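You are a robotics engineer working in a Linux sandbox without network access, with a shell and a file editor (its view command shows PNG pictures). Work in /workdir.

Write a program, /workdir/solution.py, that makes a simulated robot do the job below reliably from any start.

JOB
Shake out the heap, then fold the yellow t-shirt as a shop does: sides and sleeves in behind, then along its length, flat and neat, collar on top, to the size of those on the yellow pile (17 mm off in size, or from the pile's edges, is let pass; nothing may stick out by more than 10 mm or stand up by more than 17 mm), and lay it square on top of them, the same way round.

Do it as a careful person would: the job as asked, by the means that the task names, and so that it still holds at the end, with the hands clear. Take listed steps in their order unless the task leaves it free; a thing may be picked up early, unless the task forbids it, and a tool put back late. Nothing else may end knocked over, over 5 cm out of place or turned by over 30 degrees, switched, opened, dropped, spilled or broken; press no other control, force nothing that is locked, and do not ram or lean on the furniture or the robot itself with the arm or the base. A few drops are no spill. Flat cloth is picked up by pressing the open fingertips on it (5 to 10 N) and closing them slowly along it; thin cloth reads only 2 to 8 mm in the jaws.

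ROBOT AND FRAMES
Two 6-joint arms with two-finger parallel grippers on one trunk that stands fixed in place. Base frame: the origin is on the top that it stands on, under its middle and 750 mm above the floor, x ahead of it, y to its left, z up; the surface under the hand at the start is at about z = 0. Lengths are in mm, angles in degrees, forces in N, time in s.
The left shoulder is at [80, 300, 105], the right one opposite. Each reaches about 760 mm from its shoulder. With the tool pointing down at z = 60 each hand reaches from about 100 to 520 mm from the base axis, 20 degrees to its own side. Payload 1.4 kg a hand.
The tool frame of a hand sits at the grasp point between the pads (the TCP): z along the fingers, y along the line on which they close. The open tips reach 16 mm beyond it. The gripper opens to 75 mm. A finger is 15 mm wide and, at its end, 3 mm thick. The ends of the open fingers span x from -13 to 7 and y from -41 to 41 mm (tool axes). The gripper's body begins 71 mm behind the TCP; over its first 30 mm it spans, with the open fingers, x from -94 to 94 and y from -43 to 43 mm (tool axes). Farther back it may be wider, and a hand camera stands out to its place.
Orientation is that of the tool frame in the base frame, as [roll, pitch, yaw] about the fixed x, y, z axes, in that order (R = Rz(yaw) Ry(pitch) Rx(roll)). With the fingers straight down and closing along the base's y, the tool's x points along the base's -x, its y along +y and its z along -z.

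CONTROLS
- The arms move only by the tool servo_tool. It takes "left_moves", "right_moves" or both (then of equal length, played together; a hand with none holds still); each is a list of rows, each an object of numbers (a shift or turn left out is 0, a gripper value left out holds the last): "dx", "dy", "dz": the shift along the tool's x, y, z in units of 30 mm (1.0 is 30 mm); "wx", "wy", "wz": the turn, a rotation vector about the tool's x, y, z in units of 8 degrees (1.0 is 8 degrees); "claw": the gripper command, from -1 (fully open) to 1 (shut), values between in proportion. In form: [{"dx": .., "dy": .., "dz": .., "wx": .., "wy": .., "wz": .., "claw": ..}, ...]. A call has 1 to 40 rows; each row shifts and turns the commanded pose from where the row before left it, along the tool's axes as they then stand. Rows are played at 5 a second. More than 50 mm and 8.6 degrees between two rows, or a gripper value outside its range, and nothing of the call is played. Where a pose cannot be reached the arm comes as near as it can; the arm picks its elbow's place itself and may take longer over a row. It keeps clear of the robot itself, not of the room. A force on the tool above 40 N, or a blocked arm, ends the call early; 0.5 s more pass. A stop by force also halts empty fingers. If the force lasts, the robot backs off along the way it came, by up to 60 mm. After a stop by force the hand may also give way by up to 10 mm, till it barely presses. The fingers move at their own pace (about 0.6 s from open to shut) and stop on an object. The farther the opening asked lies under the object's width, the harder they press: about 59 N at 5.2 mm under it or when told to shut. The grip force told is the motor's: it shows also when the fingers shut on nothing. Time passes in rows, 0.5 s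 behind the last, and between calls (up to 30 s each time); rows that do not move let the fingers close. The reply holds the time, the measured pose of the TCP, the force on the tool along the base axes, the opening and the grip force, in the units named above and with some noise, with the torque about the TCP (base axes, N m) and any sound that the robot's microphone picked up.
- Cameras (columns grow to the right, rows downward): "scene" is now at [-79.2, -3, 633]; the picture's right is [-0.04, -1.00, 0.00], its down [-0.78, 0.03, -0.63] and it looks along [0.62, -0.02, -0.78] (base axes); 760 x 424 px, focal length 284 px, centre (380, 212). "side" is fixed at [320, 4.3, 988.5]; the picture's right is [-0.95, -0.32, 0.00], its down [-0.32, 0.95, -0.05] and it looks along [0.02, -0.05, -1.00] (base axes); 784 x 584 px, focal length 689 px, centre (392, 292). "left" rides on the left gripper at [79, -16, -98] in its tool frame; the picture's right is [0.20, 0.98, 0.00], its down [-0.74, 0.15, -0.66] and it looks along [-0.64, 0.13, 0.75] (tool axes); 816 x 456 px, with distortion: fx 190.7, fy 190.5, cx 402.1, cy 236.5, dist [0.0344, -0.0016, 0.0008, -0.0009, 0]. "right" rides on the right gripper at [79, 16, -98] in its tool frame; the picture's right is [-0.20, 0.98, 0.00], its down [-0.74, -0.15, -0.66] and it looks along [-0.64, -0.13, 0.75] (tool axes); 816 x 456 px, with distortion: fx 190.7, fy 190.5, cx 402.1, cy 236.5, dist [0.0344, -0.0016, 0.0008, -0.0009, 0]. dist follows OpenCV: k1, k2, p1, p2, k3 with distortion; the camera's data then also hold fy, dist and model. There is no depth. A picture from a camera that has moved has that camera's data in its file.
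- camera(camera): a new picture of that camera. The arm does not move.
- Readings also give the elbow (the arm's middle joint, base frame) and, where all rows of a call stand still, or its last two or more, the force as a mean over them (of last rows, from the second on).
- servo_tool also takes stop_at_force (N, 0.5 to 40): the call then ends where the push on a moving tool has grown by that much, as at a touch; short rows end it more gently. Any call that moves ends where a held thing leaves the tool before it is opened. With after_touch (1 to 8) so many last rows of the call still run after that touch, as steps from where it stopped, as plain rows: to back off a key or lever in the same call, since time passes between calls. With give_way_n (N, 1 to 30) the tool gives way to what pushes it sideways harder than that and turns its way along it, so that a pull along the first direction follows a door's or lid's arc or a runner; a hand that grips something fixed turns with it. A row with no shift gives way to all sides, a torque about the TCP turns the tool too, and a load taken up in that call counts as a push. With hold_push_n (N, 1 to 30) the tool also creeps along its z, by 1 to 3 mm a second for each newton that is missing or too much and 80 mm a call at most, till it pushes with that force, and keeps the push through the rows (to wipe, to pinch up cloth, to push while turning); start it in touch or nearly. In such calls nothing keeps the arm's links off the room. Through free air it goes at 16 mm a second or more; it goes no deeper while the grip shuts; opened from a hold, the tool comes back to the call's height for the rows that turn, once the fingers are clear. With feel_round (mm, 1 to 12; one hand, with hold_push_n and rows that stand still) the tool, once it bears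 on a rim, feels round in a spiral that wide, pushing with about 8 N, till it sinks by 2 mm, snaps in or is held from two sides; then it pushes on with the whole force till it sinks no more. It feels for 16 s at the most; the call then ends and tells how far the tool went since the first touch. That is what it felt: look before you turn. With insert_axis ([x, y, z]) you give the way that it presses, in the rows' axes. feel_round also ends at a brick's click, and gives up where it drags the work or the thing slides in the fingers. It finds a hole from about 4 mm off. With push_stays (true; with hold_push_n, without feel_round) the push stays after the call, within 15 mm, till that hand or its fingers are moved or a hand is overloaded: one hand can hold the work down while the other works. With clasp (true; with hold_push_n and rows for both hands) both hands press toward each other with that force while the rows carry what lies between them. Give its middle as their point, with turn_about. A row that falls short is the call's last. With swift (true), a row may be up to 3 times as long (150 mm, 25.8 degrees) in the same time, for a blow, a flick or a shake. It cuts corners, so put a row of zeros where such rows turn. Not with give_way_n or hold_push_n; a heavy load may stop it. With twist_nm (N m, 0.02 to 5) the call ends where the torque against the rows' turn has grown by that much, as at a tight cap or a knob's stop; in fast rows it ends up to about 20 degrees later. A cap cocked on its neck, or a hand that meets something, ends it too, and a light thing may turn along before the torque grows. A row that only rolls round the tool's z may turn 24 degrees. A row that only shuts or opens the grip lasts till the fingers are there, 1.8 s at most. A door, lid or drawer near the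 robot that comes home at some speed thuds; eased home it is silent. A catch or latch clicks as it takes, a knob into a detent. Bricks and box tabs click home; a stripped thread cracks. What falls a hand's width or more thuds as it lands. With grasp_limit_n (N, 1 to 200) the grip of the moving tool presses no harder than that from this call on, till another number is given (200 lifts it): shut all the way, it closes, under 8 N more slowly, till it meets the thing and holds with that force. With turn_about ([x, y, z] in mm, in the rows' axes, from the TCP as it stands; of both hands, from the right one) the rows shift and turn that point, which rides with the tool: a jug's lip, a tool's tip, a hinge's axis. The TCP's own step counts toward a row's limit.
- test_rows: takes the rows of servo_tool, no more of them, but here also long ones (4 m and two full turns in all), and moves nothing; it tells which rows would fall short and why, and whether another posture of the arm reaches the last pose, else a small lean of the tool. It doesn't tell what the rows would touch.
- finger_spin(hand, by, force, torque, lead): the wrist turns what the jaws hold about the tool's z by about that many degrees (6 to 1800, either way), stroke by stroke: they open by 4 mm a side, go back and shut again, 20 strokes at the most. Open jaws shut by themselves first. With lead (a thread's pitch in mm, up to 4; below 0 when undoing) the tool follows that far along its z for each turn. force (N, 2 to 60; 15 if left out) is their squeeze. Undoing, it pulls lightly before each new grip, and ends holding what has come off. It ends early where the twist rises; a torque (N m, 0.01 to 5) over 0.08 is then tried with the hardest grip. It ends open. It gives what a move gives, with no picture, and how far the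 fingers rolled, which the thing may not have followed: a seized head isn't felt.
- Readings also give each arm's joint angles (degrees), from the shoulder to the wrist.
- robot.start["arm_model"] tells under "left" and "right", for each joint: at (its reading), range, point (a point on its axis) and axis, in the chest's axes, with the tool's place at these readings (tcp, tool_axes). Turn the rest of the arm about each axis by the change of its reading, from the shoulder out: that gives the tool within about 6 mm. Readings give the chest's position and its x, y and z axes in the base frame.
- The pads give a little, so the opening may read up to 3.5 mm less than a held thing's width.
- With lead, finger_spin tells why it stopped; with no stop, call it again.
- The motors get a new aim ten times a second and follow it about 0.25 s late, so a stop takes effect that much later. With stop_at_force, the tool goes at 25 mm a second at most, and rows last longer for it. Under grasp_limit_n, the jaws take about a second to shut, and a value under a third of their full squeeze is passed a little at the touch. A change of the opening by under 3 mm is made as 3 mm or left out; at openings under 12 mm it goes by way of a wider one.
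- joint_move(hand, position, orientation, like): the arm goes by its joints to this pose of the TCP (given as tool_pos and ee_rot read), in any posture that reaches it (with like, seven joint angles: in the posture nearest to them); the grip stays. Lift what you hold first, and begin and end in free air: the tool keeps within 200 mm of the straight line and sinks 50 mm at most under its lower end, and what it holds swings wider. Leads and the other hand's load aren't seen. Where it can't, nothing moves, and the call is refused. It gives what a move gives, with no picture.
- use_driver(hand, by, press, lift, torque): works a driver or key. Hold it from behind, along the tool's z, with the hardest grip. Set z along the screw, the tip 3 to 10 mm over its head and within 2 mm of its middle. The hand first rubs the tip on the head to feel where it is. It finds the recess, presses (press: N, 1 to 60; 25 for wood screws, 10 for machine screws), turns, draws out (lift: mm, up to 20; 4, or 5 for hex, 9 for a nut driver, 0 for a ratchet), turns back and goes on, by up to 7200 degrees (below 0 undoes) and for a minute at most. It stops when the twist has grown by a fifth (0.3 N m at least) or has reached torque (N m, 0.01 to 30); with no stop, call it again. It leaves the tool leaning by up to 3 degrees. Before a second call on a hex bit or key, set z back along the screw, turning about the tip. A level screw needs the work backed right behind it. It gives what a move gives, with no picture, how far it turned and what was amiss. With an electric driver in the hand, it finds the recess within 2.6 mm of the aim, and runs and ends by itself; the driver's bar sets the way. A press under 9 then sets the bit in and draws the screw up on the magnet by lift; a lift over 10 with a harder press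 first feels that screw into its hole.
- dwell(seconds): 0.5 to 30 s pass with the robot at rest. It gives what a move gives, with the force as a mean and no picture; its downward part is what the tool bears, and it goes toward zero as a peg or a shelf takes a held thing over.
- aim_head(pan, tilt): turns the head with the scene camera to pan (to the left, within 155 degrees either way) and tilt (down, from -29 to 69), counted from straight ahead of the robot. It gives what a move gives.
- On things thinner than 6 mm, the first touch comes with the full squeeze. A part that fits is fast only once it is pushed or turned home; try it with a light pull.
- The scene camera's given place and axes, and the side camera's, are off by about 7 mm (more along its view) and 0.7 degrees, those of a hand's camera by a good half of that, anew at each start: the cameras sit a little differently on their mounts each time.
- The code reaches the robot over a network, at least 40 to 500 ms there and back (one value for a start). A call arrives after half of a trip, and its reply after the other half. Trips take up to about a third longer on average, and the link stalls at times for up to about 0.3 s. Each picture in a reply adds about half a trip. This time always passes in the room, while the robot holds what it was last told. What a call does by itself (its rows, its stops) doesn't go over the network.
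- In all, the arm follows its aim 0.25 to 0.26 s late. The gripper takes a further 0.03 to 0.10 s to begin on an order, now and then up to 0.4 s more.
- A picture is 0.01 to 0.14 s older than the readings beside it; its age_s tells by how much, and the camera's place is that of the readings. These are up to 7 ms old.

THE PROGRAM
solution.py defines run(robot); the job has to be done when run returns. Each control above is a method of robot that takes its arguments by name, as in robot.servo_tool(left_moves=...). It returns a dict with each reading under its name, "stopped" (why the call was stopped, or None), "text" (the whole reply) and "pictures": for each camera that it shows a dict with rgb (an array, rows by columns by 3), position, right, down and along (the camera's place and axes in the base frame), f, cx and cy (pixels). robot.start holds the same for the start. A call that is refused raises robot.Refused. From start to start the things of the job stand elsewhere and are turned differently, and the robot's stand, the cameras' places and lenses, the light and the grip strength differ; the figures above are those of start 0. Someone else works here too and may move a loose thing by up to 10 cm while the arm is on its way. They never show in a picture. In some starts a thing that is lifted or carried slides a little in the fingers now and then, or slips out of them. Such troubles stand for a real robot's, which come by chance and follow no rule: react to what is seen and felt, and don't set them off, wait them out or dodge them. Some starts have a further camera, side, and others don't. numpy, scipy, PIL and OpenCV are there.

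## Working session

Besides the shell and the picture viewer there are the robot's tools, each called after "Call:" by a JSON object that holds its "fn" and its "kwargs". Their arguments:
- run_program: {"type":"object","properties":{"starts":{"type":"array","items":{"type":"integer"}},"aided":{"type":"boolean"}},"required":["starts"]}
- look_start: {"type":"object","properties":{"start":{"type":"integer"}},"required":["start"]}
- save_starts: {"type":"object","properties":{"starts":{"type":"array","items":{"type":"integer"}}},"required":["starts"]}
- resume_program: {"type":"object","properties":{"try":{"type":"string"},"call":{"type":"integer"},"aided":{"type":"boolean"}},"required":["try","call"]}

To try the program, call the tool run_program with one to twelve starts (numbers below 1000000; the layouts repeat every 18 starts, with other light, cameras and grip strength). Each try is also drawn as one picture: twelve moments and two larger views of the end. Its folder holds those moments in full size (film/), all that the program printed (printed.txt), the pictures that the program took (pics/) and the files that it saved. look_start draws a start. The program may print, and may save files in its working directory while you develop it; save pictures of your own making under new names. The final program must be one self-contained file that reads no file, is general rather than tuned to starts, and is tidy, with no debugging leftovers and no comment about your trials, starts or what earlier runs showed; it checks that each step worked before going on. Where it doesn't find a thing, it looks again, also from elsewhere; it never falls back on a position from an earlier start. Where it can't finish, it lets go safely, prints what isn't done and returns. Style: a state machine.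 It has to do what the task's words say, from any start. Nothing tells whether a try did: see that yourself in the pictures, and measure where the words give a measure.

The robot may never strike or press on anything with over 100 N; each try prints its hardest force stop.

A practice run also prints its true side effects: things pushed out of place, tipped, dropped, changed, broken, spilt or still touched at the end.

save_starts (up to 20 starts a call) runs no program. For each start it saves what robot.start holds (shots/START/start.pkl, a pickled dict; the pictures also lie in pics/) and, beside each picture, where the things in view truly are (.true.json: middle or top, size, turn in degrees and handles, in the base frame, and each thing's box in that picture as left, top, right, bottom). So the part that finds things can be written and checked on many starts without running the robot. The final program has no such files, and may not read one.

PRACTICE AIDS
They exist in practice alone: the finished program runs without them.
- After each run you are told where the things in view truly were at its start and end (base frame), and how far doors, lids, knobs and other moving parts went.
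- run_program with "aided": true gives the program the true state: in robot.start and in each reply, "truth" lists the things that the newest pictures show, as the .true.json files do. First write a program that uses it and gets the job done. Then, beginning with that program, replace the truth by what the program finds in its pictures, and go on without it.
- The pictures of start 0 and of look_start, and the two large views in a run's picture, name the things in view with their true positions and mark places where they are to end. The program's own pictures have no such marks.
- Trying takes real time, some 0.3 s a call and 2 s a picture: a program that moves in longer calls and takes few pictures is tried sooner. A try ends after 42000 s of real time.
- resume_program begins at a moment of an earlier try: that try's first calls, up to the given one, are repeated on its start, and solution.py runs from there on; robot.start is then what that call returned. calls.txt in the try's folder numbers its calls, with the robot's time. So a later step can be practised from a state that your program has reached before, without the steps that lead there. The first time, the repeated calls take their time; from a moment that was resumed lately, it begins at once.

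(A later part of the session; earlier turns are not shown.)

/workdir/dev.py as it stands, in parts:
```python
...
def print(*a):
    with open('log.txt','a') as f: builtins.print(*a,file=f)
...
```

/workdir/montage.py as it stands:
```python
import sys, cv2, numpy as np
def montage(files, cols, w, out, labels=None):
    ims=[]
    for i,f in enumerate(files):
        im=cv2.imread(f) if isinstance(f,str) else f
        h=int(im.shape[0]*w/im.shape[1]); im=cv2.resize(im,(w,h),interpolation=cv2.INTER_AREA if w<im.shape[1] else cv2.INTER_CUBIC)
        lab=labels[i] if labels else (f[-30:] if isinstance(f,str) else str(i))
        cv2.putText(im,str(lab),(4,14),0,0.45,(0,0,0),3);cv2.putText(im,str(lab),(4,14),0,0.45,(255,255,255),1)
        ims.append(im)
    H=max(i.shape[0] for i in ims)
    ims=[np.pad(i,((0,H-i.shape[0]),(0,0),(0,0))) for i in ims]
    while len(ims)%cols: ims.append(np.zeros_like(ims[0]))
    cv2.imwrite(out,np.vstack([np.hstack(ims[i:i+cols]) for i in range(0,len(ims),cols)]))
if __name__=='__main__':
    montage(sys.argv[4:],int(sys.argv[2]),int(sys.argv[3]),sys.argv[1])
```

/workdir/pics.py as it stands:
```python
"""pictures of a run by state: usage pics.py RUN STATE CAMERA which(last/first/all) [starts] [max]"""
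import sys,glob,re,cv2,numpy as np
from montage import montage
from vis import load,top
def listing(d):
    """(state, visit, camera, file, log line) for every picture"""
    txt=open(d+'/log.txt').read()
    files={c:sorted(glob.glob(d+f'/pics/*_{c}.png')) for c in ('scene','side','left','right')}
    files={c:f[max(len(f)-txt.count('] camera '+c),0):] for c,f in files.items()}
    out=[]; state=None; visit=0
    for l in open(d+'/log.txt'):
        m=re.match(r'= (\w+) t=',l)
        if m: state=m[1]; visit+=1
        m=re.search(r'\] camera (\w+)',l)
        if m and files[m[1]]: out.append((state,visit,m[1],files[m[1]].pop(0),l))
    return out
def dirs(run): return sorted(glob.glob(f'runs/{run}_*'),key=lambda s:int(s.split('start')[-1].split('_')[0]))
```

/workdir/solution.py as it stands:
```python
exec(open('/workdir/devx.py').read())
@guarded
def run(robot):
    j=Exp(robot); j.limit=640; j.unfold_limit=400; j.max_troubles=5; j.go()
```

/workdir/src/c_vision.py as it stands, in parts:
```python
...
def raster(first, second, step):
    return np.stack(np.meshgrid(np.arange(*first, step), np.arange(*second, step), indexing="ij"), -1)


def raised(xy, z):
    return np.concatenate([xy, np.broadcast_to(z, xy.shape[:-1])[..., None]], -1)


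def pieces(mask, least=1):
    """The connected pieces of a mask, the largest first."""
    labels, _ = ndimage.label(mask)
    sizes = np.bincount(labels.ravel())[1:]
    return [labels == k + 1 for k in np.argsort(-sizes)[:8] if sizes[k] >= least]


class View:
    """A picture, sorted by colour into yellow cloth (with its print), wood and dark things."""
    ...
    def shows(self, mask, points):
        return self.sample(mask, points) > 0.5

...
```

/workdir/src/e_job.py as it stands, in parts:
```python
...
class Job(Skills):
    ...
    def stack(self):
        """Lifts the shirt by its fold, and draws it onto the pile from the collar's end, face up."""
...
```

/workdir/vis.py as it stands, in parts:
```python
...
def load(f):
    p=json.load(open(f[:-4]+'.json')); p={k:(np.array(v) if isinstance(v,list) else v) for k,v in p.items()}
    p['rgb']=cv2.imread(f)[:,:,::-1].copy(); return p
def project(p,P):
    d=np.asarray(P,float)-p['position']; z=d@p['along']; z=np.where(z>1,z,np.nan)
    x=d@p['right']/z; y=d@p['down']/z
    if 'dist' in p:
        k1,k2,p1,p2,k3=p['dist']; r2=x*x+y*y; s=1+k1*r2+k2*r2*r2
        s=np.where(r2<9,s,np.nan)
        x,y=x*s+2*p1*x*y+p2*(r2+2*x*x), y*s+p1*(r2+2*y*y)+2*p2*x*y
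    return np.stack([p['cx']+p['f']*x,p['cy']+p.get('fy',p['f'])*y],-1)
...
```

```bash
cd /workdir; for f in $(grep -l ">>" runs/06[1-5]*/log.txt); do echo "## $f"; awk '/^= [a-z_]+ t=/{s=$0} />>/{print s; print p; print $0} {p=$0}' $f | cut -c1-260; done; for f in runs/06[245]*/log.txt; do awk -v f=$f '/^= [a-z_]+ t=/{s=$2} /retry the fingers/{if(s=="fold_side"){print f, p}} {p=$0}' $f | cut -c1-220; done; cat dry5.py fake.py
```

```text
## runs/061_start159/log.txt
= turn_over t=252.3 #134
 #135 [3457s t=258.0]    | l40 [456,118,184] e[126,-202,-46] a[26,2,4] F[-5,2,-2] g1.6/54 | r40 [193,99,180] e[-137,419,-50] a[26,-2,-4] F[3,5,1] g1.9/53
   >> left hand out of reach,approached as far as the arm can: row 22 (row 22: the arm would meet the other arm; short by 15.0 mm and 1.0 degrees)
## runs/061_start162/log.txt
= turn_over t=288.7 #158
 #159 [3642s t=294.4]    | l40 [460,120,186] e[130,-200,-44] a[26,2,4] F[-6,2,-3] g2.0/59 | r40 [191,100,183] e[-139,420,-47] a[26,-2,-4] F[4,5,3] g1.9/58
   >> left hand out of reach,approached as far as the arm can: row 22 (row 22: the arm would meet the other arm; short by 16.0 mm and 1.0 degrees)
## runs/061_start164/log.txt
= stack t=269.9 #152
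 #161 [3255s t=280.1]   stopped in row 4 (left hand): the force on the tool passed its limit at 40 N (the readings are from after the stop); the commanded pose is now the measured one | l4 [283,78,26] e[-1,1,8] a[30,-40,-97] F[0,1,1] g64.5/0 | r4 [289,-53,32] 
   >> stopped in row 4 (left hand): the force on the tool passed its limit at 40 N (the readings are from after the stop); the commanded pose is now the measured one
## runs/062_start171/log.txt
= lay_lower_edge t=201.0 #107
 #108 [2943s t=203.2]   stopped in row 7 (left hand): the arm was blocked (forearm on something outside); the commanded pose is now the measured one | l32 [241,172,405] e[-89,-148,175] a[26,2,4] F[2,4,0] g5.1/40 | r32 [237,-156,352] e[-93,164,122] a[26,-2,-4] 
   >> the left forearm leant on something,up to 20 N / stopped in row 7 (left hand): the arm was blocked (forearm on something outside); the commanded pose is now the measured one
= lay_lower_edge t=201.0 #107
 #109 [2967s t=204.5]    | l3 [339,230,421] e[-2,-4,1] a[64,-15,-13] F[0,-2,4] g5.1/40 | r3 [335,-93,416] e[-4,1,-4] a[53,39,36] F[-2,0,-6] g4.3/60
   >> the left forearm leant on something,up to 4 N
## runs/064_start184/log.txt
= fold_side t=341.9 #183
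 #190 [3687s t=356.8]    | l15 [152,-158,25] e[-178,-478,-205] a[26,2,4] F[1,1,6] g30.1/0 | r15 [442,-156,24] e[112,164,-206] a[26,-2,-4] F[0,-1,0] g30.1/0
   >> right hand out of reach,approached as far as the arm can: row 1 (row 1: the arm can't take that pose from this posture; short by 0.0 mm and 3.0 degrees)
## runs/064_start194/log.txt
= fold_side t=165.3 #82
 #84 [1877s t=170.7]    | l17 [212,-227,41] e[7,9,-5] a[-7,-11,36] F[3,-3,-2] g30.9/0 | r17 [526,-225,54] e[1,0,2] a[42,27,36] F[-3,0,0] g30.7/0
   >> the right upper arm leant on something,up to 8 N
## runs/065_start208/log.txt
= trade t=317.8 #152
 #160 [3942s t=334.4]   stopped in row 15 (right hand): the held thing left the tool; the commanded pose is now the measured one | l29 [426,-78,187] e[96,-398,-43] a[26,2,4] F[1,0,0] g45.2/0 | r29 [425,-208,268] e[0,2,2] a[33,8,14] F[0,-1,1] g0.3/0
   >> stopped in row 15 (right hand): the held thing left the tool; the commanded pose is now the measured one
## runs/065_start209/log.txt
= fold_side t=347.2 #176
 #185 [4505s t=361.7]    | l3 [184,-156,21] e[-1,-12,-46] a[-10,-2,24] F[0,1,4] g30.1/0 | r3 [490,-173,31] e[16,6,-44] a[29,6,11] F[-1,0,1] g29.9/0
   >> right hand out of reach,approached as far as the arm can: row 1 (row 1: the arm can't take that pose from this posture; short by 0.0 mm and 4.0 degrees)
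runs/062_start177/log.txt  #80 [2039s t=182.0]    | l3 [450,244,19] e[7,-5,17] a[15,0,2] F[-2,-1,7] g2.2/53 | r3 [141,174,25] e[-1,-2,21] a[-10,2,-14] F[0,-3,5] g0.0/29
runs/064_start181/log.txt  #69 [1839s t=145.0]    | l3 [437,230,17] e[6,-4,15] a[10,0,3] F[-2,-1,6] g2.5/21 | r3 [154,149,21] e[-5,0,20] a[-10,2,-10] F[-1,-2,5] g0.0/41
runs/064_start184/log.txt  #173 [3425s t=317.7]    | l3 [427,219,16] e[11,-6,15] a[15,0,1] F[-2,0,7] g2.8/7 | r3 [143,152,26] e[-4,-2,19] a[-10,1,-8] F[0,-2,6] g0.0/38
runs/064_start184/log.txt  #189 [3670s t=355.2]    | l4 [149,-149,24] e[-5,-4,19] a[-9,-4,21] F[1,1,7] g0.0/38 | r4 [442,-156,22] e[12,6,16] a[20,0,1] F[0,0,6] g3.1/50
runs/065_start197/log.txt  #160 [4046s t=347.2]    | l4 [186,-149,20] e[1,-2,19] a[19,-3,-15] F[-2,1,6] g0.4/2 | r4 [444,-140,25] e[13,9,17] a[27,13,25] F[0,0,3] g4.7/6
runs/065_start209/log.txt  #184 [4485s t=360.1]    | l4 [181,-150,20] e[-4,-5,18] a[-10,-2,24] F[-1,2,4] g0.0/41 | r4 [489,-174,28] e[14,5,18] a[29,6,11] F[0,1,5] g2.9/56
runs/065_start209/log.txt  #193 [4622s t=381.1]    | l4 [183,-174,20] e[-7,9,20] a[-10,-2,24] F[1,2,11] g1.6/56 | r4 [486,-170,26] e[15,7,17] a[37,15,22] F[0,0,7] g0.0/43
runs/065_start209/log.txt  #203 [4734s t=399.6]    | l4 [184,-157,18] e[-8,17,21] a[-10,-2,24] F[0,4,11] g0.0/44 | r4 [466,-145,26] e[14,12,16] a[27,13,24] F[-1,0,7] g0.0/39
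exec(open('/workdir/dry4.py').read().split("if __name__=='__main__':\n for")[0])
g=globals(); realFolded=Folded
EDGES={'plain':((0,555),(90,425),(180,190),(-90,900)),'slant':((-45,895),(45,398),(135,428),(-135,350))}
def J(kind):
    j=job(); prep(j); j.pile_size=np.array([227,187.]); g['table_edges']=lambda v:[(direction(a),o) for a,o in EDGES[kind]]; j.survey(); j.top=lambda:0; return j
for kind in sys.argv[1:] or EDGES:
    j=J(kind); B=j.bench; print('=====',kind,I(B.origin),B.heading)
    for half,tilt,dep in ((240,0,215),(225,4,260),(150,0,420),(165,30,390),(165,-30,330),(220,0,340),(220,20,400),(190,-24,300)):
        j=J(kind); j.arms.move([j.abreast(400,half,490)]); j.half_span=half; j.drape=D(tilt=tilt,middle=-2*tilt,depth=dep)
        show(f'lay {half} {tilt} {dep}',j,j.lay_lower_edge)
    for holder in HANDS:
      for L in (200,320,520):
        j=J(kind); j.holder=holder; j.holds_end=True; j.arms.move([Leg({holder:Goal(np.array([300,50*SIDE[holder],30.]),attitude(-40*SIDE[holder]),0.)},free=True)])
        j.look_at_hanging=lambda h:D(t=(0,550-L)); j.take=lambda f:tip_take(j,*((-20,-60) if kind=='slant' and j.holder=='left' else (20,30)))(f); show(f'hang {holder} {L}',j,j.hang)
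        if L>400:
            j.tauten=lambda *a:j.arms.move([j.abreast(400,230,490)]) or 230; show('  stretch',j,j.stretch); show('  trade',j,j.trade)
    for name in ('turn_over','spread'):
        j=J(kind); j.arms.gap=dict(left=0.,right=0.); j.arms.move([j.along_hem(BASE,420,146,490,82)]); j.half_span=146; show(name,j,getattr(j,name))
    for fr in (Frame((330,-110),66),Frame((330,0),0),B.moved(122,0)):
        j=J(kind); sp=j.spots(fr,{h:(0,SIDE[h]*142,-90*SIDE[h]) for h in HANDS},34.)
        j.take=lambda f:j.pinch(sp,None); j.half_span=142; j.look_at_hanging=lambda h:D(depths=lambda:[0],print_depth=lambda:None)
        show(f'take {I(fr.origin)} {fr.heading} {[I(s.att) for s in sp.values()]}',j,j.take_hem)
    def take(f,*a):
        sp=f(None); j.pinch(sp,None); return sp
    for reach in (180,220):
        j=J(kind); j.shirt=B.moved(130,0); j.sides_open=list(HANDS); j.take=take
        g['lying']=lambda *a:D(border=lambda ax,sg,*k:np.array([[u,sg*reach] for u in range(240,340,5)],float),edge=lambda ax,sg,lo,hi:[(158 if lo<100 else 110)*sg])
        show(f'side {reach}',j,j.fold_side); show('side',j,j.fold_side)
    for hx,hy,off,e in ((120,12,((3,-20),(0,-10)),80),(135,0,((0,0),(0,0)),78),(125,-10,((-12,-8),(-10,12)),80),(135,0,((5,10),(5,-10)),82)):
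        j=J(kind); j.shirt=B.moved(hx,hy,1); j.offset={h:np.array(o,float) for h,o in zip(HANDS,off)}
        g['Spread']=lambda sc,f,h:D(frame=f,length=430,half=88,shape=D(edge=lambda ax,sg,*k:[e*sg if ax else 0]))
        j.take=take; j.shoulder_corner=lambda h,f,g:np.array([358,92*SIDE[h]])
        show(f'len {off}',j,j.fold_length)
    for o in ((372,0,188),(405,-10,175)):
        j=J(kind); j.shirt=B.moved(*o); g['Folded']=lambda sc,f,h:D(frame=f); show('flatten',j,j.flatten)
        j.pile=B.moved(*PARKED); j.sight_rim=lambda:(j.arms.move([Leg(j.rim_goal(j.pile,150,10,22.)),Leg(j.rim_goal(j.pile,70,6))]),j.pile)[1]
        j.arms.move([j.rest(high=True)]); show('slide',j,lambda:j.slide_tray(B.moved(B.local(BESIDE)[0],-225,1)))
        j.find_pile=lambda:(D(light=0,sample=lambda *a:np.ones((175,164))),None); j.picture=lambda c:D(light=0,sample=lambda *a:np.zeros((175,164)))
        j.arms.move([j.rest(high=True)]); realShape=Shape; g['Shape']=lambda *a:D(tip=lambda w,d:np.array([5,-55*np.sign(w[1])])); show('sight',j,j.sight_pile); g['Shape']=realShape
        g['lying']=lambda *a:D(edge=lambda ax,sg,*k:[88*sg if ax else -108]); j.take=take
        show('stack',j,j.stack); show('pats',j,j.flatten_stack); show('above',j,lambda:(j.look_from_above(),j.arms.move([j.rest(high=True)])))
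"""dry run of solution.py: kinematics only"""
import sys,numpy as np
from scipy.spatial.transform import Rotation as R_
class Fake:
    class Refused(Exception): pass
    def __init__(s,l=(232,203,85),r=(230,-202,85),gap=4,truth=None):
        s.p={'left':np.array(l,float),'right':np.array(r,float)}; s.R={h:R_.from_euler('xyz',[180,0,180],degrees=True).as_matrix() for h in s.p}; s.g={h:gap for h in s.p}; s.t=0; s.truth=truth; s.start=s.rd()
    def rd(s):
        d=dict(t=round(s.t,1),stopped=None,text='',pictures={},truth=s.truth)
        for h in s.p: d.update({h+'_tool_pos':s.p[h].tolist(),h+'_ee_rot':R_.from_matrix(s.R[h]).as_euler('xyz',degrees=True).tolist(),h+'_finger_gap':round(s.g[h],1),h+'_grip_force':0,h+'_wrist_force':[0,0,0]})
        return d
    def servo_tool(s,**k):
        for h in s.p:
            for row in k.get(h+'_moves',[]):
                d=np.array([row[x] for x in('dx','dy','dz')])*30; w=np.array([row[x] for x in('wx','wy','wz')])*8
                m=3 if k.get('swift') else 1
                assert np.linalg.norm(d)<=50*m and np.linalg.norm(w)<=8.6*m,(d,w)
                s.p[h]=s.p[h]+s.R[h]@d; s.R[h]=s.R[h]@R_.from_rotvec(w,degrees=True).as_matrix(); s.g[h]=max(4,(1-row['claw'])*37.5)
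        s.t+=0.5+0.2*max(len(k.get(h+'_moves',[])) for h in s.p); return s.rd()
    def __getattr__(s,n): return lambda **k: s.rd()
if __name__=='__main__':
    import os; os.makedirs('/tmp/f_start0',exist_ok=True); os.chdir('/tmp/f_start0'); open('log.txt','w')
    ns={}; exec(open('/workdir/solution.py').read(),ns)
    try: ns['run'](Fake(*eval(sys.argv[1]) if len(sys.argv)>1 else ()))
    finally: print(open('log.txt').read())
```

```bash
cd /workdir; ls runs/065_start208; head -c 600 runs/065_start208/printed.txt; sed -n 1,45p runs/065_start208/log.txt | cut -c1-170; n=$(grep -n "= return_tray" runs/065_start213/log.txt | head -1 | cut -d: -f1); sed -n "$n,\$p" runs/065_start213/log.txt | cut -c1-210; cat dry4.py | head -40
```

```text
calls.txt
film
film.png
log.txt
pics
printed.txt
solution.py
trade: a move ended short of its goal
hang: no cloth hangs from the hand
hang: no cloth hangs from the hand
hang: no cloth hangs from the hand
= survey t=0 #0
 #1 [1s t=1.4] aim_head  
 #2 [1s t=] camera scene  [[352,446,1],[364,396,2],[410,357,1],[282,447,1]] n[358,399,69] open 0.18 top 106.0
 #3 [3s t=3.7] aim_head  
 #4 [3s t=] camera scene  [[352,446,1],[364,396,2],[410,357,1],[282,447,1]] n[358,399,69] open 0.18 top 106.0
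 #5 [4s t=5.9] aim_head  
 #6 [5s t=] camera scene  [[352,446,1],[364,396,2],[410,357,1],[282,447,1]] n[358,399,69] open 0.18 top 106.0
= park_tray t=5.9 #6
 #7 [7s t=9.1]    | l8 [271,322,400] e[1,2,0] a[62,6,5] F[0,-2,2] g75.1/0 | r8 [272,-318,399] e[2,2,-1] a[62,-6,-5] F[1,0,3] g75.1/0
 #8 [8s t=10.5] aim_head  
 #9 [9s t=] camera scene  [[352,446,1],[364,396,2],[410,357,1],[282,447,1]] n[358,399,69] open 0.18 top 106.0
 #10 [10s t=13.7]    | r10 [315,-137,73] e[-2,-1,3] a[5,15,-18] F[-2,-1,0] g22.3/0
 #11 [11s t=] camera right 
 #12 [13s t=15.7]    | r4 [321,-128,28] e[0,-2,3] a[5,15,-18] F[-1,1,1] g22.3/0
 #13 [14s t=16.8]    | r2 [321,-125,26] e[-2,-5,1] a[5,15,-18] F[-6,-2,1] g6.1/25
 #14 [21s t=22.0]    | r22 [315,-506,20] e[1,-8,-6] a[0,16,0] F[-4,5,1] g5.8/23
 #15 [23s t=22.9]    | r1 [314,-502,20] e[1,-12,-6] a[0,16,0] F[3,-6,1] g6.1/24
 #16 [25s t=24.9]    | r6 [312,-518,149] e[-2,0,-1] a[22,16,0] F[0,0,-1] g15.9/0
= park_tray t=24.9 #16
 #17 [26s t=27.1]    | l7 [271,322,400] e[1,2,0] a[62,6,5] F[0,-1,0] g75.1/0 | r7 [274,-319,399] e[4,1,-1] a[62,-6,-5] F[0,-3,-4] g15.9/0
 #18 [27s t=28.4] aim_head  
 #19 [27s t=] camera scene  [[352,446,1],[364,396,2],[410,357,1],[282,447,1]] n[358,399,69] open 0.18 top 106.0
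 #20 [29s t=31.6]    | r10 [326,-492,67] e[2,3,-3] a[-1,16,5] F[1,-1,0] g22.0/0
 #21 [30s t=] camera right 
 #22 [32s t=33.6]    | r4 [328,-495,48] e[4,5,22] a[-1,16,5] F[4,-4,12] g22.3/1
 #23 [34s t=34.6]    | r1 [323,-496,55] e[-1,4,2] a[-1,16,5] F[-2,2,-2] g22.0/0
 #24 [36s t=36.2]    | r4 [325,-493,48] e[1,0,23] a[-1,16,5] F[3,-2,11] g22.3/1
 #25 [38s t=37.1]    | r1 [323,-493,56] e[-1,1,3] a[-1,16,5] F[-2,2,0] g22.0/0
 #26 [39s t=38.7]    | r4 [325,-507,27] e[1,-2,2] a[1,16,5] F[0,0,0] g22.0/0
 #27 [41s t=39.9]    | r2 [324,-503,26] e[0,-4,1] a[-1,16,5] F[-4,4,1] g6.1/29
 #28 [43s t=41.1]    | r2 [308,-527,27] e[-2,-1,1] a[2,16,0] F[4,-1,0] g5.8/29
 #29 [44s t=42.0]    | r1 [308,-526,26] e[-4,-2,0] a[2,16,0] F[0,0,0] g5.8/29
 #30 [46s t=44.2]    | r7 [312,-547,148] e[2,-1,-2] a[28,16,0] F[1,-2,2] g15.9/0
= park_tray t=44.2 #30
 #31 [47s t=46.7]    | l8 [271,322,400] e[1,2,0] a[62,6,5] F[1,-2,0] g75.1/0 | r8 [271,-318,396] e[1,2,-4] a[62,-6,-5] F[0,-2,-4] g15.9/0
 #32 [48s t=] camera scene  [[352,446,1],[364,396,2],[410,357,1],[282,447,1]] n[358,399,69] open 0.18 top 106.0
= grab_heap t=46.7 #32
 #33 [49s t=48.3]    | l1 [271,322,400] e[1,2,0] a[62,6,5] F[1,0,0] g75.1/0 | r1 [270,-318,396] e[0,2,-4] a[62,-6,-5] F[0,0,-1] g15.9/0
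 #34 [50s t=50.2] aim_head  
 #35 [51s t=] camera scene  [[352,446,1],[364,396,2],[410,357,1],[282,447,1]] n[358,399,69] open 0.18 top 106.0
 #36 [52s t=52.6]    | l6 [330,414,229] e[2,-2,-1] a[24,10,23] F[-1,-1,-1] g75.1/0
 #37 [53s t=] camera left 
 #38 [255s t=66.6]    | l10 [340,418,78] e[-1,1,2] a[9,4,23] F[0,0,0] g7.2/15
= hang t=66.6 #38
 #39 [334s t=71.5]    | l20 [331,22,544] e[1,2,-6] a[65,-67,-46] F[2,-1,6] g7.0/14 | r20 [332,-321,231] e[2,-1,1] a[26,-2,-4] F[-1,1,0] g15.9/0
= return_tray t=561.0 #295
    TRUTH {"name": "yellow t-shirt", "centre": [421.0, -253.0, 57.0], "corners": [[317.0, -153.0, 60.0], [318.0, -340.0, 50.0], [518.0, -344.0, 49.0], [512.0, -165.0, 58.0]], "top_z": 74.0, "own_corners": [[370
    TRUTH {"name": "folded yellow t-shirt", "centre": [393.0, -255.0, 35.0], "size": [189.0, 229.0, 21.0], "yaw": 90.0, "tilt": 0, "foot_top_z": [25.0, 46.0]}
    TRUTH {"name": "folded yellow t-shirt", "centre": [391.0, -248.0, 14.0], "size": [189.0, 229.0, 21.0], "yaw": 88.0, "tilt": 0, "foot_top_z": [2.0, 26.0]}
    TRUTH {"name": "stock tray", "centre": [393.0, -251.0, 11.0], "size": [230.0, 280.0, 22.0], "yaw": 89.0, "tilt": 0, "foot_top_z": [0.0, 22.0]}
 #296 [5937s t=561.9]    | l1 [272,320,399] e[2,0,-1] a[62,6,5] F[1,0,0] g21.6/0 | r1 [270,-318,401] e[0,2,1] a[62,-6,-5] F[0,-1,0] g20.2/0
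 #297 [5938s t=563.3] aim_head  
 #298 [5938s t=] camera scene  [[370,-299,62],[318,-181,52],[369,-208,58],[377,-285,59]] n[307,-251,47] open 0.28 top 74.0
 #299 [5939s t=564.7] aim_head  
 #300 [5939s t=] camera scene  [[370,-299,62],[318,-181,52],[369,-208,58],[377,-285,59]] n[307,-251,47] open 0.28 top 74.0
 #301 [5940s t=566.5] aim_head  
 #302 [5941s t=] camera scene  [[370,-299,62],[318,-181,52],[369,-208,58],[377,-285,59]] n[307,-251,47] open 0.28 top 74.0
 #303 [5942s t=568.2] aim_head  
 #304 [5942s t=] camera scene  [[370,-299,62],[318,-181,52],[369,-208,58],[377,-285,59]] n[307,-251,47] open 0.28 top 74.0
 #305 [5946s t=571.0]    | r9 [378,-370,73] e[-1,2,3] a[1,16,-4] F[-4,1,0] g20.2/0
 #306 [5946s t=] camera right 
 #307 [5960s t=572.6]    | r4 [378,-371,28] e[0,2,3] a[1,16,-4] F[-2,1,1] g20.2/0
 #308 [5972s t=573.6]    | r2 [378,-367,26] e[-1,0,1] a[1,16,-4] F[-5,1,0] g5.8/22
 #309 [5993s t=575.6]    | r7 [257,-371,27] e[3,-3,1] a[4,15,-16] F[3,-1,1] g5.5/21
 #310 [5995s t=576.5]    | r1 [255,-369,27] e[4,-4,1] a[4,15,-16] F[2,-1,2] g5.5/21
 #311 [6001s t=578.1]    | r5 [247,-386,149] e[-2,1,-1] a[9,14,-16] F[1,0,-2] g16.3/0
= return_tray t=578.1 #311
    TRUTH {"name": "yellow t-shirt", "centre": [328.0, -265.0, 57.0], "corners": [[206.0, -321.0, 50.0], [398.0, -378.0, 49.0], [438.0, -203.0, 57.0], [254.0, -141.0, 60.0]], "top_z": 74.0, "own_corners": [[267
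    TRUTH {"name": "folded yellow t-shirt", "centre": [300.0, -260.0, 35.0], "size": [189.0, 229.0, 21.0], "yaw": 74.0, "tilt": 0, "foot_top_z": [25.0, 46.0]}
    TRUTH {"name": "folded yellow t-shirt", "centre": [302.0, -252.0, 14.0], "size": [189.0, 229.0, 21.0], "yaw": 73.0, "tilt": 0, "foot_top_z": [2.0, 26.0]}
    TRUTH {"name": "stock tray", "centre": [301.0, -256.0, 11.0], "size": [230.0, 280.0, 22.0], "yaw": 74.0, "tilt": 0, "foot_top_z": [0.0, 22.0]}
 #312 [6003s t=580.5]    | l8 [272,320,399] e[2,0,-1] a[62,6,5] F[0,-1,0] g21.6/0 | r8 [269,-321,400] e[-1,-1,0] a[67,-6,-5] F[0,2,3] g16.3/0
 #313 [6004s t=582.4] aim_head  
 #314 [6005s t=] camera scene  [[267,-296,62],[248,-168,53],[290,-208,58],[277,-284,59]] n[219,-233,47] open 0.29 top 74.0
 #315 [6008s t=585.3]    | r10 [280,-376,71] e[1,2,1] a[5,15,-18] F[1,-2,1] g22.3/0
 #316 [6009s t=] camera right 
 #317 [6018s t=586.9]    | r4 [279,-376,27] e[0,2,2] a[5,15,-18] F[0,0,0] g22.3/0
 #318 [6024s t=587.9]    | r2 [279,-373,25] e[-2,-1,0] a[5,15,-18] F[-3,-2,2] g7.0/2
 #319 [6037s t=589.5]    | r2 [255,-371,25] e[1,-4,-1] a[4,15,-16] F[2,0,0] g5.8/26
 #320 [6039s t=590.3]    | r1 [255,-369,25] e[1,-6,-1] a[4,15,-16] F[4,-3,0] g5.8/26
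 #321 [6048s t=591.9]    | r5 [250,-383,149] e[1,3,-1] a[9,14,-16] F[0,-1,-2] g15.6/0
= return_tray t=591.9 #321
    TRUTH {"name": "yellow t-shirt", "centre": [306.0, -260.0, 57.0], "corners": [[184.0, -316.0, 50.0], [374.0, -374.0, 49.0], [416.0, -199.0, 57.0], [232.0, -136.0, 60.0]], "top_z": 74.0, "own_corners": [[244
    TRUTH {"name": "folded yellow t-shirt", "centre": [278.0, -255.0, 35.0], "size": [189.0, 229.0, 21.0], "yaw": 74.0, "tilt": 0, "foot_top_z": [25.0, 46.0]}
    TRUTH {"name": "folded yellow t-shirt", "centre": [279.0, -247.0, 14.0], "size": [189.0, 229.0, 21.0], "yaw": 72.0, "tilt": 0, "foot_top_z": [2.0, 26.0]}
    TRUTH {"name": "stock tray", "centre": [279.0, -251.0, 11.0], "size": [230.0, 280.0, 22.0], "yaw": 73.0, "tilt": 0, "foot_top_z": [0.0, 22.0]}
 #322 [6050s t=594.4]    | l8 [272,320,400] e[2,0,0] a[62,6,5] F[0,-1,0] g21.6/0 | r8 [270,-322,401] e[0,-2,1] a[67,-6,-5] F[0,0,-5] g15.6/0
 #323 [6050s t=] camera scene  [[244,-291,62],[226,-163,53],[268,-203,58],[255,-279,59]] n[197,-228,47] open 0.28 top 74.0
= END t=594.4 real 6051
exec(open('/workdir/dry2.py').read().split("if __name__")[0])
import fake
class Floor(Fake):
    floor=14.
    def rd(s):
        d=super().rd()
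        for h in s.p:
            f=s.floor[h] if isinstance(s.floor,dict) else s.floor
            d[h+'_tool_pos'][2]=max(d[h+'_tool_pos'][2],f)
        return d
Fake=Floor
def prep(j):
    j.side=lambda:None; j.peek=lambda *a:None; j.look=lambda *a:D(ignore=lambda p:0,cloth=0,shows=lambda m,p:np.abs(j.shirt.local(p)[...,1])<110); j.picture=lambda *a:None; j.match=lambda *a:0
    pr=j.press
    def press(spots):
        j.robot.floor={h:spots[h].touch if h in spots else 0 for h in HANDS}; g=pr(spots); j.robot.floor=0; return g
    j.press=press
    mv=j.arms.move
    def move(legs,**k): mv(legs,**k); notes.append(str([I(j.arms.att[h]) for h in HANDS]).replace(' ',''))
    if VERB: j.arms.move=move
VERB=0
if __name__=='__main__':
 for hx,hy,off in ((120,12,((3,-20),(0,-10))),(120,0,((0,0),(0,0))),(112,-10,((-12,-8),(-10,8))),(135,0,((5,10),(5,-10)))):
    j=job(); prep(j); j.pile=Frame((392,-225),1); j.pile_size=np.array([227,187.]); j.shirt=Frame((hx,hy),1)
    j.offset={h:np.array(o,float) for h,o in zip(HANDS,off)}
    globals()['Spread']=lambda sc,f,h:D(frame=f,length=430,half=88,shape=D(edge=lambda ax,sg,*k:[82*sg if ax else 0]))
    def take(f,*a):
        sp=f(None); j.pinch(sp,None); return sp
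    j.take=take; j.shoulder_corner=lambda h,f,g:np.array([358,92*SIDE[h]])
    show('len',j,j.fold_length)
    j.find_pile=lambda:(None,D(frame=j.pile,shape=D(marks=np.array([[45,0]]))))
    j.offset={h:np.array(o,float) for h,o in zip(HANDS,off)}
    show('sight',j,j.sight_pile)
    j.shirt=Frame((hx+272,5),181)
    g=globals(); g['Folded']=lambda sc,f,h:D(frame=f); g['lying']=lambda *a:D(edge=lambda ax,sg,*k:[88*sg if ax else -108])
    j.take=lambda f,*a:j.pinch(f(None),None)
    show('stack',j,j.stack)
 j=job(); prep(j); j.arms.gap=dict(left=0.,right=0.); j.arms.move([j.along_hem(420,146,490,82)]); j.half_span=146; show('spread',j,j.spread)
```

```bash
cd /workdir; cat > /tmp/pg.py <<'EOF'
import sys; sys.path.insert(0,'/workdir')
from pics import *
for _f in sorted(glob.glob('/workdir/src/[a-c]_*.py')): exec(open(_f).read())
def cand(view,top):
    grid = raster((0.0, 760.0), (-760.0, 760.0), 4.0); o=[]
    cloth = view.shows(view.cloth, raised(grid, top - 4)) & view.shows(view.cloth, raised(grid, RIM_TOP))
    dark, marked = view.shows(view.dark, raised(grid, RIM_TOP)), view.shows(view.print, raised(grid, top))
    for piece in pieces(cloth, 20000 / 16):
        away = ndimage.distance_transform_edt(~piece) * 4
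        m,(a,b),_=cv2.minAreaRect(grid[piece].astype(np.float32))
        o.append(f'[{m[0]:.0f},{m[1]:.0f} {min(a,b):.0f}x{max(a,b):.0f} fill {piece.sum()*16/(a+4)/(b+4):.2f} ring {dark[(away > 6) & (away < 18)].mean():.2f} print {(piece & marked).sum()}]')
    return ' '.join(o)
for d in dirs('065'):
    for e in listing(d):
        if e[2]=='scene' and e[0] in ('park_tray','fetch_tray','return_tray'):
            v=View(load(e[3])); print(d[-3:],e[0],e[4][:5],cand(v,46),'|| '+cand(v,68) if e[0]=='return_tray' else '')
EOF
python /tmp/pg.py
```

```text
197 park_tray  #9 [ [299,-320 191x216 fill 0.87 ring 0.60 print 385] [321,83 158x173 fill 0.75 ring 0.15 print 0] 
197 park_tray  #19  [306,-390 195x217 fill 0.87 ring 0.55 print 378] [320,82 161x173 fill 0.74 ring 0.15 print 0] 
197 park_tray  #173 [293,-24 273x364 fill 0.82 ring 0.03 print 0] [306,-392 192x212 fill 0.90 ring 0.56 print 381] 
198 park_tray  #9 [ [376,-356 192x220 fill 0.87 ring 0.56 print 402] [377,63 152x174 fill 0.75 ring 0.11 print 0] 
198 park_tray  #19  [304,-392 192x216 fill 0.87 ring 0.56 print 396] [376,63 150x175 fill 0.75 ring 0.11 print 0] 
198 fetch_tray  #132 [304,-392 192x216 fill 0.88 ring 0.56 print 386] [370,-34 182x193 fill 0.88 ring 0.23 print 0] 
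198 fetch_tray  #142 [390,-256 192x220 fill 0.85 ring 0.62 print 398] [376,-30 185x195 fill 0.88 ring 0.32 print 0] 
198 park_tray  #203 [390,-260 192x220 fill 0.86 ring 0.62 print 389] [348,52 181x211 fill 0.61 ring 0.05 print 275] 
198 park_tray  #213 [310,-391 193x217 fill 0.88 ring 0.57 print 393] [345,47 178x212 fill 0.61 ring 0.05 print 274] 
199 park_tray  #9 [ [335,-433 193x221 fill 0.85 ring 0.55 print 401] [380,-44 151x172 fill 0.78 ring 0.01 print 0] 
199 fetch_tray  #218 [332,-433 195x221 fill 0.85 ring 0.56 print 400] [364,17 194x201 fill 0.86 ring 0.05 print 0] 
199 fetch_tray  #230 [390,-206 188x220 fill 0.87 ring 0.61 print 392] [368,22 197x201 fill 0.87 ring 0.21 print 0] 
199 return_tray  #277 [406,-218 212x252 fill 0.87 ring 0.53 print 368] || [395,-211 206x224 fill 0.87 ring 0.54 print 338]
200 park_tray  #9 [ [307,-400 193x223 fill 0.86 ring 0.61 print 401] [334,92 153x170 fill 0.78 ring 0.15 print 0] 
200 fetch_tray  #134 [302,-401 192x223 fill 0.87 ring 0.59 print 401] [354,-4 196x200 fill 0.85 ring 0.04 print 0] 
200 fetch_tray  #144 [392,-234 193x220 fill 0.88 ring 0.57 print 402] [357,-9 194x201 fill 0.88 ring 0.21 print 0] 
200 park_tray  #200 [392,-235 190x221 fill 0.89 ring 0.56 print 400] [316,69 177x215 fill 0.63 ring 0.12 print 269] 
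200 park_tray  #210 [304,-390 188x224 fill 0.89 ring 0.55 print 400] [313,60 185x205 fill 0.63 ring 0.12 print 262] 
201 park_tray  #9 [ [329,-4 175x219 fill 0.89 ring 0.69 print 384] 
201 park_tray  #19  [308,-380 184x216 fill 0.90 ring 0.56 print 394] 
201 fetch_tray  #254 [308,-380 184x216 fill 0.91 ring 0.56 print 385] [371,10 201x201 fill 0.83 ring 0.08 print 0] 
201 fetch_tray  #264 [388,-224 184x216 fill 0.90 ring 0.60 print 389] [373,16 198x199 fill 0.85 ring 0.21 print 0] 
201 park_tray  #322 [390,-224 184x220 fill 0.89 ring 0.60 print 386] [352,57 161x215 fill 0.60 ring 0.11 print 0] 
201 park_tray  #332 [308,-386 188x216 fill 0.89 ring 0.55 print 391] [350,52 162x215 fill 0.70 ring 0.13 print 154] 
202 park_tray  #9 [ [343,-270 195x220 fill 0.87 ring 0.57 print 408] [319,93 157x178 fill 0.76 ring 0.22 print 0] 
202 park_tray  #19  [310,-390 196x220 fill 0.87 ring 0.56 print 412] [320,93 158x177 fill 0.75 ring 0.23 print 0] 
203 park_tray  #9 [ [296,-220 192x219 fill 0.86 ring 0.61 print 400] [311,181 177x180 fill 0.73 ring 0.23 print 0] 
203 park_tray  #19  [304,-392 192x224 fill 0.85 ring 0.56 print 392] [311,183 179x179 fill 0.73 ring 0.22 print 0] 
203 fetch_tray  #318 [304,-392 192x224 fill 0.86 ring 0.56 print 394] [372,-2 193x201 fill 0.85 ring 0.00 print 0] 
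203 fetch_tray  #328 [380,-234 188x224 fill 0.86 ring 0.60 print 402] [372,-5 197x199 fill 0.83 ring 0.11 print 0] 
208 park_tray  #9 [ [355,-24 177x223 fill 0.88 ring 0.63 print 402] 
208 park_tray  #19  [312,-368 192x224 fill 0.86 ring 0.56 print 399] 
208 park_tray  #32  [298,-388 184x220 fill 0.91 ring 0.56 print 402] 
209 park_tray  #9 [ [310,-206 177x221 fill 0.88 ring 0.72 print 394] [355,55 158x171 fill 0.76 ring 0.22 print 0] 
209 park_tray  #19  [310,-380 192x220 fill 0.88 ring 0.55 print 393] [355,56 160x170 fill 0.76 ring 0.23 print 0] 
209 park_tray  #210 [348,-52 274x387 fill 0.77 ring 0.00 print 0] [310,-380 192x220 fill 0.89 ring 0.56 print 395] 
210 park_tray  #9 [ [383,-207 191x225 fill 0.87 ring 0.66 print 404] [415,230 154x175 fill 0.79 ring 0.13 print 0] 
210 park_tray  #19  [310,-398 196x220 fill 0.89 ring 0.56 print 418] [413,229 153x178 fill 0.80 ring 0.13 print 0] 
210 fetch_tray  #188 [310,-398 196x220 fill 0.89 ring 0.56 print 412] [368,28 200x216 fill 0.81 ring 0.21 print 0] 
210 fetch_tray  #198 [390,-210 188x220 fill 0.91 ring 0.61 print 411] [370,32 196x216 fill 0.83 ring 0.35 print 0] 
210 park_tray  #256 [394,-216 192x220 fill 0.90 ring 0.62 print 413] [354,88 164x224 fill 0.56 ring 0.20 print 0] 
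210 park_tray  #266 [312,-398 196x224 fill 0.89 ring 0.56 print 417] [352,84 168x224 fill 0.55 ring 0.20 print 0] 
212 park_tray  #9 [ [509,-185 196x223 fill 0.88 ring 0.55 print 408] [200,98 164x171 fill 0.75 ring 0.17 print 0] 
212 park_tray  #19  [417,-418 201x221 fill 0.87 ring 0.55 print 412] [200,101 163x175 fill 0.74 ring 0.18 print 0] 
212 fetch_tray  #230 [369,0 199x202 fill 0.86 ring 0.00 print 0] [416,-418 201x220 fill 0.68 ring 0.41 print 0] 
212 fetch_tray  #232 [369,-1 198x202 fill 0.86 ring 0.00 print 0] [418,-419 200x224 fill 0.67 ring 0.41 print 0] 
212 fetch_tray  #234 [418,-427 200x220 fill 0.87 ring 0.56 print 404] [371,-5 199x203 fill 0.85 ring 0.00 print 0] 
212 fetch_tray  #244 [390,-260 196x223 fill 0.87 ring 0.54 print 402] [369,-1 201x203 fill 0.85 ring 0.01 print 0] 
213 park_tray  #9 [ [288,-252 182x218 fill 0.87 ring 0.65 print 382] [340,74 164x175 fill 0.74 ring 0.22 print 0] 
213 park_tray  #19  [312,-386 188x216 fill 0.88 ring 0.55 print 380] [343,72 167x178 fill 0.73 ring 0.18 print 0] 
213 fetch_tray  #246 [313,-391 190x216 fill 0.88 ring 0.56 print 384] [368,-8 182x200 fill 0.87 ring 0.14 print 0] 
213 fetch_tray  #256 [388,-242 188x216 fill 0.88 ring 0.59 print 381] [364,-3 181x197 fill 0.88 ring 0.14 print 0] 
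213 return_tray  #298 [408,-252 194x253 fill 0.73 ring 0.41 print 0] || [396,-246 183x229 fill 0.68 ring 0.43 print 0]
213 return_tray  #300 [410,-253 193x250 fill 0.74 ring 0.42 print 0] || [398,-247 182x226 fill 0.69 ring 0.43 print 0]
213 return_tray  #302 [396,-246 196x248 fill 0.72 ring 0.41 print 0] || [386,-239 180x225 fill 0.68 ring 0.42 print 0]
213 return_tray  #304 [389,-246 198x246 fill 0.87 ring 0.51 print 345] || [377,-238 183x222 fill 0.89 ring 0.52 print 318]
213 return_tray  #314 [317,-258 197x251 fill 0.88 ring 0.58 print 359] || [308,-251 190x228 fill 0.88 ring 0.55 print 333]
213 return_tray  #323 [296,-253 198x249 fill 0.88 ring 0.59 print 362] || [286,-247 190x227 fill 0.89 ring 0.56 print 336]
```

```bash
cd /workdir; cat > /tmp/pm.py <<'EOF'
import sys; sys.path.insert(0,'/workdir')
from pics import *
from vis import project
for _f in sorted(glob.glob('/workdir/src/[a-c]_*.py')): exec(open(_f).read())
ims=[]
for n,k,P in ((212,'#230',(416,-418,46)),(213,'#298',(400,-250,60)),(213,'#304',(400,-250,60))):
    e=[e for e in listing(f'runs/065_start{n}') if e[4].split()[0]==k][0]; p=load(e[3]); v=View(p); c=project(p,np.array(P)).round().astype(int)
    s=np.s_[c[1]-50:c[1]+50,c[0]-60:c[0]+60]
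    ims+=[p['rgb'][s][...,::-1].copy(),(np.stack([v.ink,v.cloth,v.wood],-1)[s]*255).astype(np.uint8)]
montage([cv2.resize(i,None,fx=5,fy=5,interpolation=cv2.INTER_NEAREST) for i in ims[::2]+ims[1::2]],3,600,'v/a.png')
EOF
python /tmp/pm.py
```

```text
(no output)
```

View /workdir/v/a.png

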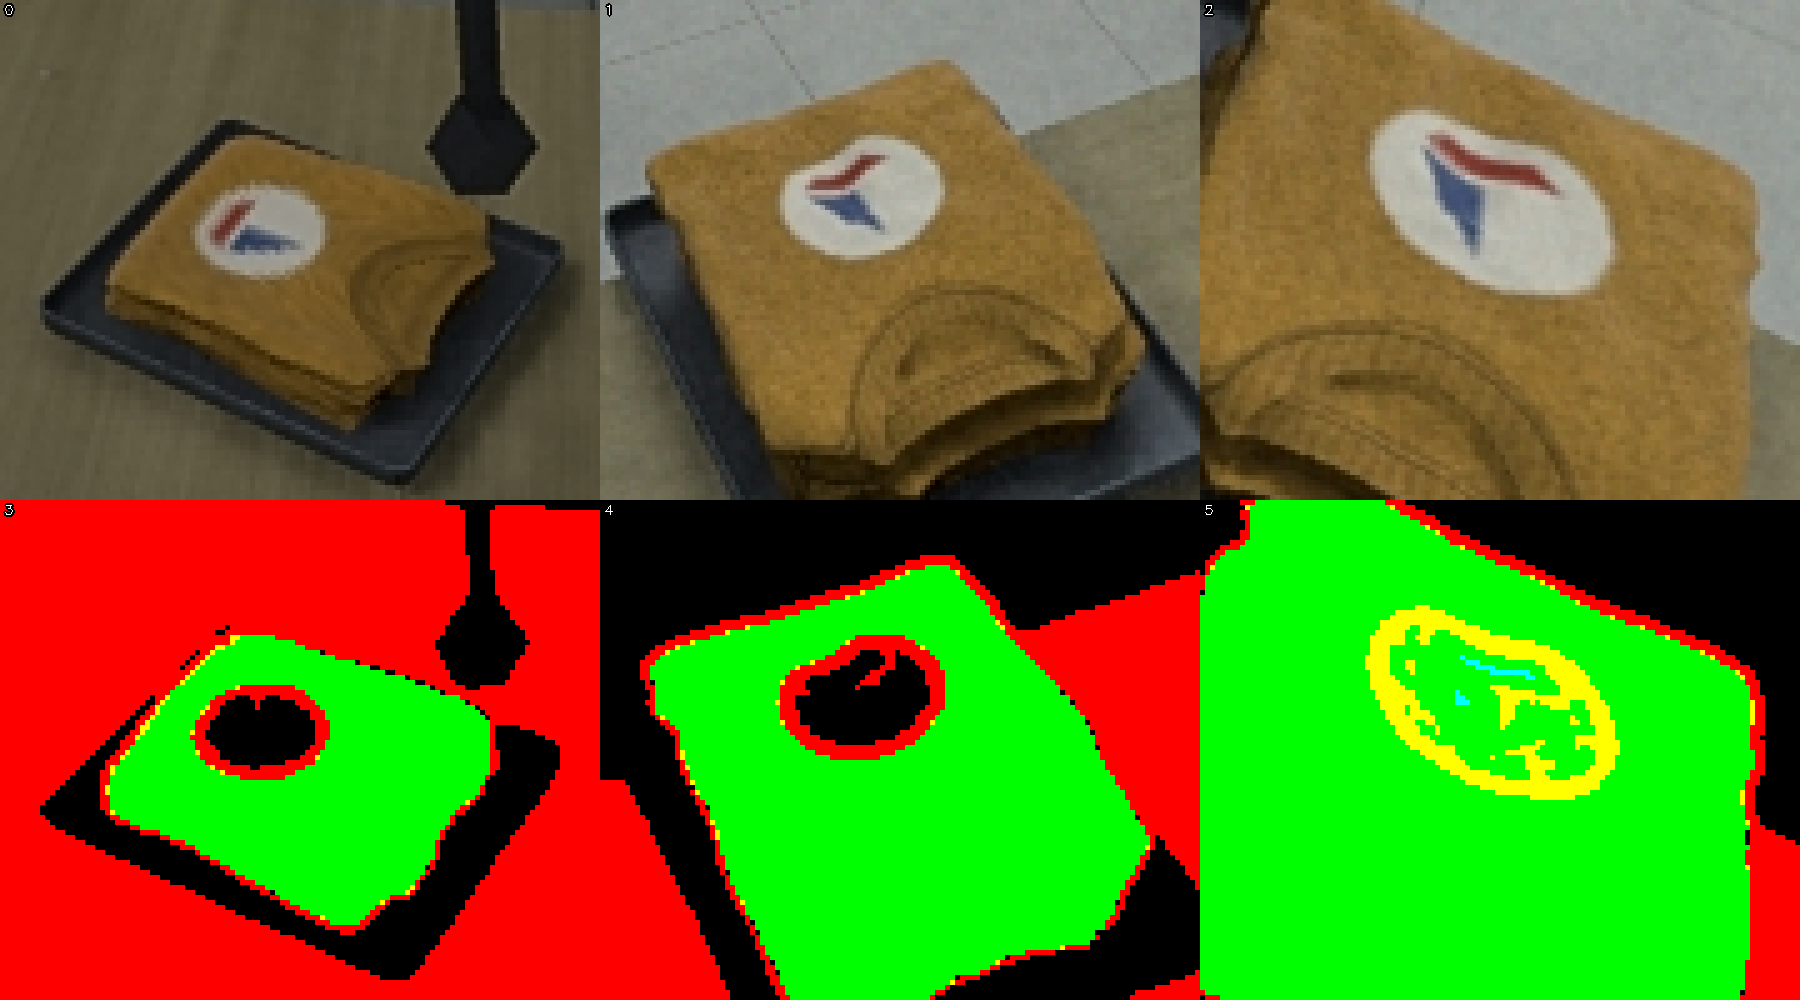

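```bash
cd /workdir; cat > /tmp/holes.py <<'EOF'
import sys,pickle; sys.path.insert(0,'/workdir')
from pics import *
for _f in sorted(glob.glob('/workdir/src/[a-c]_*.py')): exec(open(_f).read())
R=[]
fs=[f for f in sorted(glob.glob('runs/065*/pics/*.png'))+sorted(glob.glob('shots/*/pics/*.png')) if 'side' not in f]
print(len(fs))
for f in fs:
    p=load(f); v=View(p)
    rgb = cv2.GaussianBlur(p["rgb"][..., :3].astype(np.float32), (0, 0), 0.7) + 6
    w, r = np.log(rgb[..., 0] / rgb[..., 2]), np.log(rgb[..., 0] / rgb[..., 1])
    y=v.cloth&~v.print
    holes,n=ndimage.label(ndimage.binary_fill_holes(y)&~y)
    for k,s in enumerate(ndimage.find_objects(holes)):
        m=holes[s]==k+1
        if m.sum()<40: continue
        W,Rr=w[s][m],r[s][m]; x=Rr-0.33*W
        c=[(a.start+a.stop)//2 for a in s]; h=max(max(a.stop-a.start for a in s)*2//3,12)
        crop=cv2.resize(cv2.getRectSubPix(p['rgb'][...,::-1].copy(),(2*h,2*h),(c[1],c[0])),(70,70))
        R.append((f,m.sum(),bool(v.print[s][m].any()),x.max()-np.median(x),np.median(W)-W.min(),np.median(v.light[s][m])/np.median(v.light[y]),crop))
pickle.dump(R,open('/tmp/holes.pkl','wb'))
EOF
time python /tmp/holes.py; cat > /tmp/h2.py <<'EOF'
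import pickle,numpy as np,sys; sys.path.insert(0,'/workdir')
from montage import montage
R=pickle.load(open('/tmp/holes.pkl','rb'))
P=[r for r in R if r[2]]; N=[r for r in R if not r[2]]
print(len(P),len(N))
P.sort(key=lambda r:r[3]); N.sort(key=lambda r:-r[3])
S=P[:32]+N[:128]
montage([r[6] for r in S],16,120,'v/a.png',[f'{r[3]*100:.0f} {r[4]*100:.0f} {r[5]:.1f}' for r in S])
EOF
python /tmp/h2.py
```

```text
1218
836 232
real	1m14.498s
user	1m11.720s
sys	0m1.965s
```

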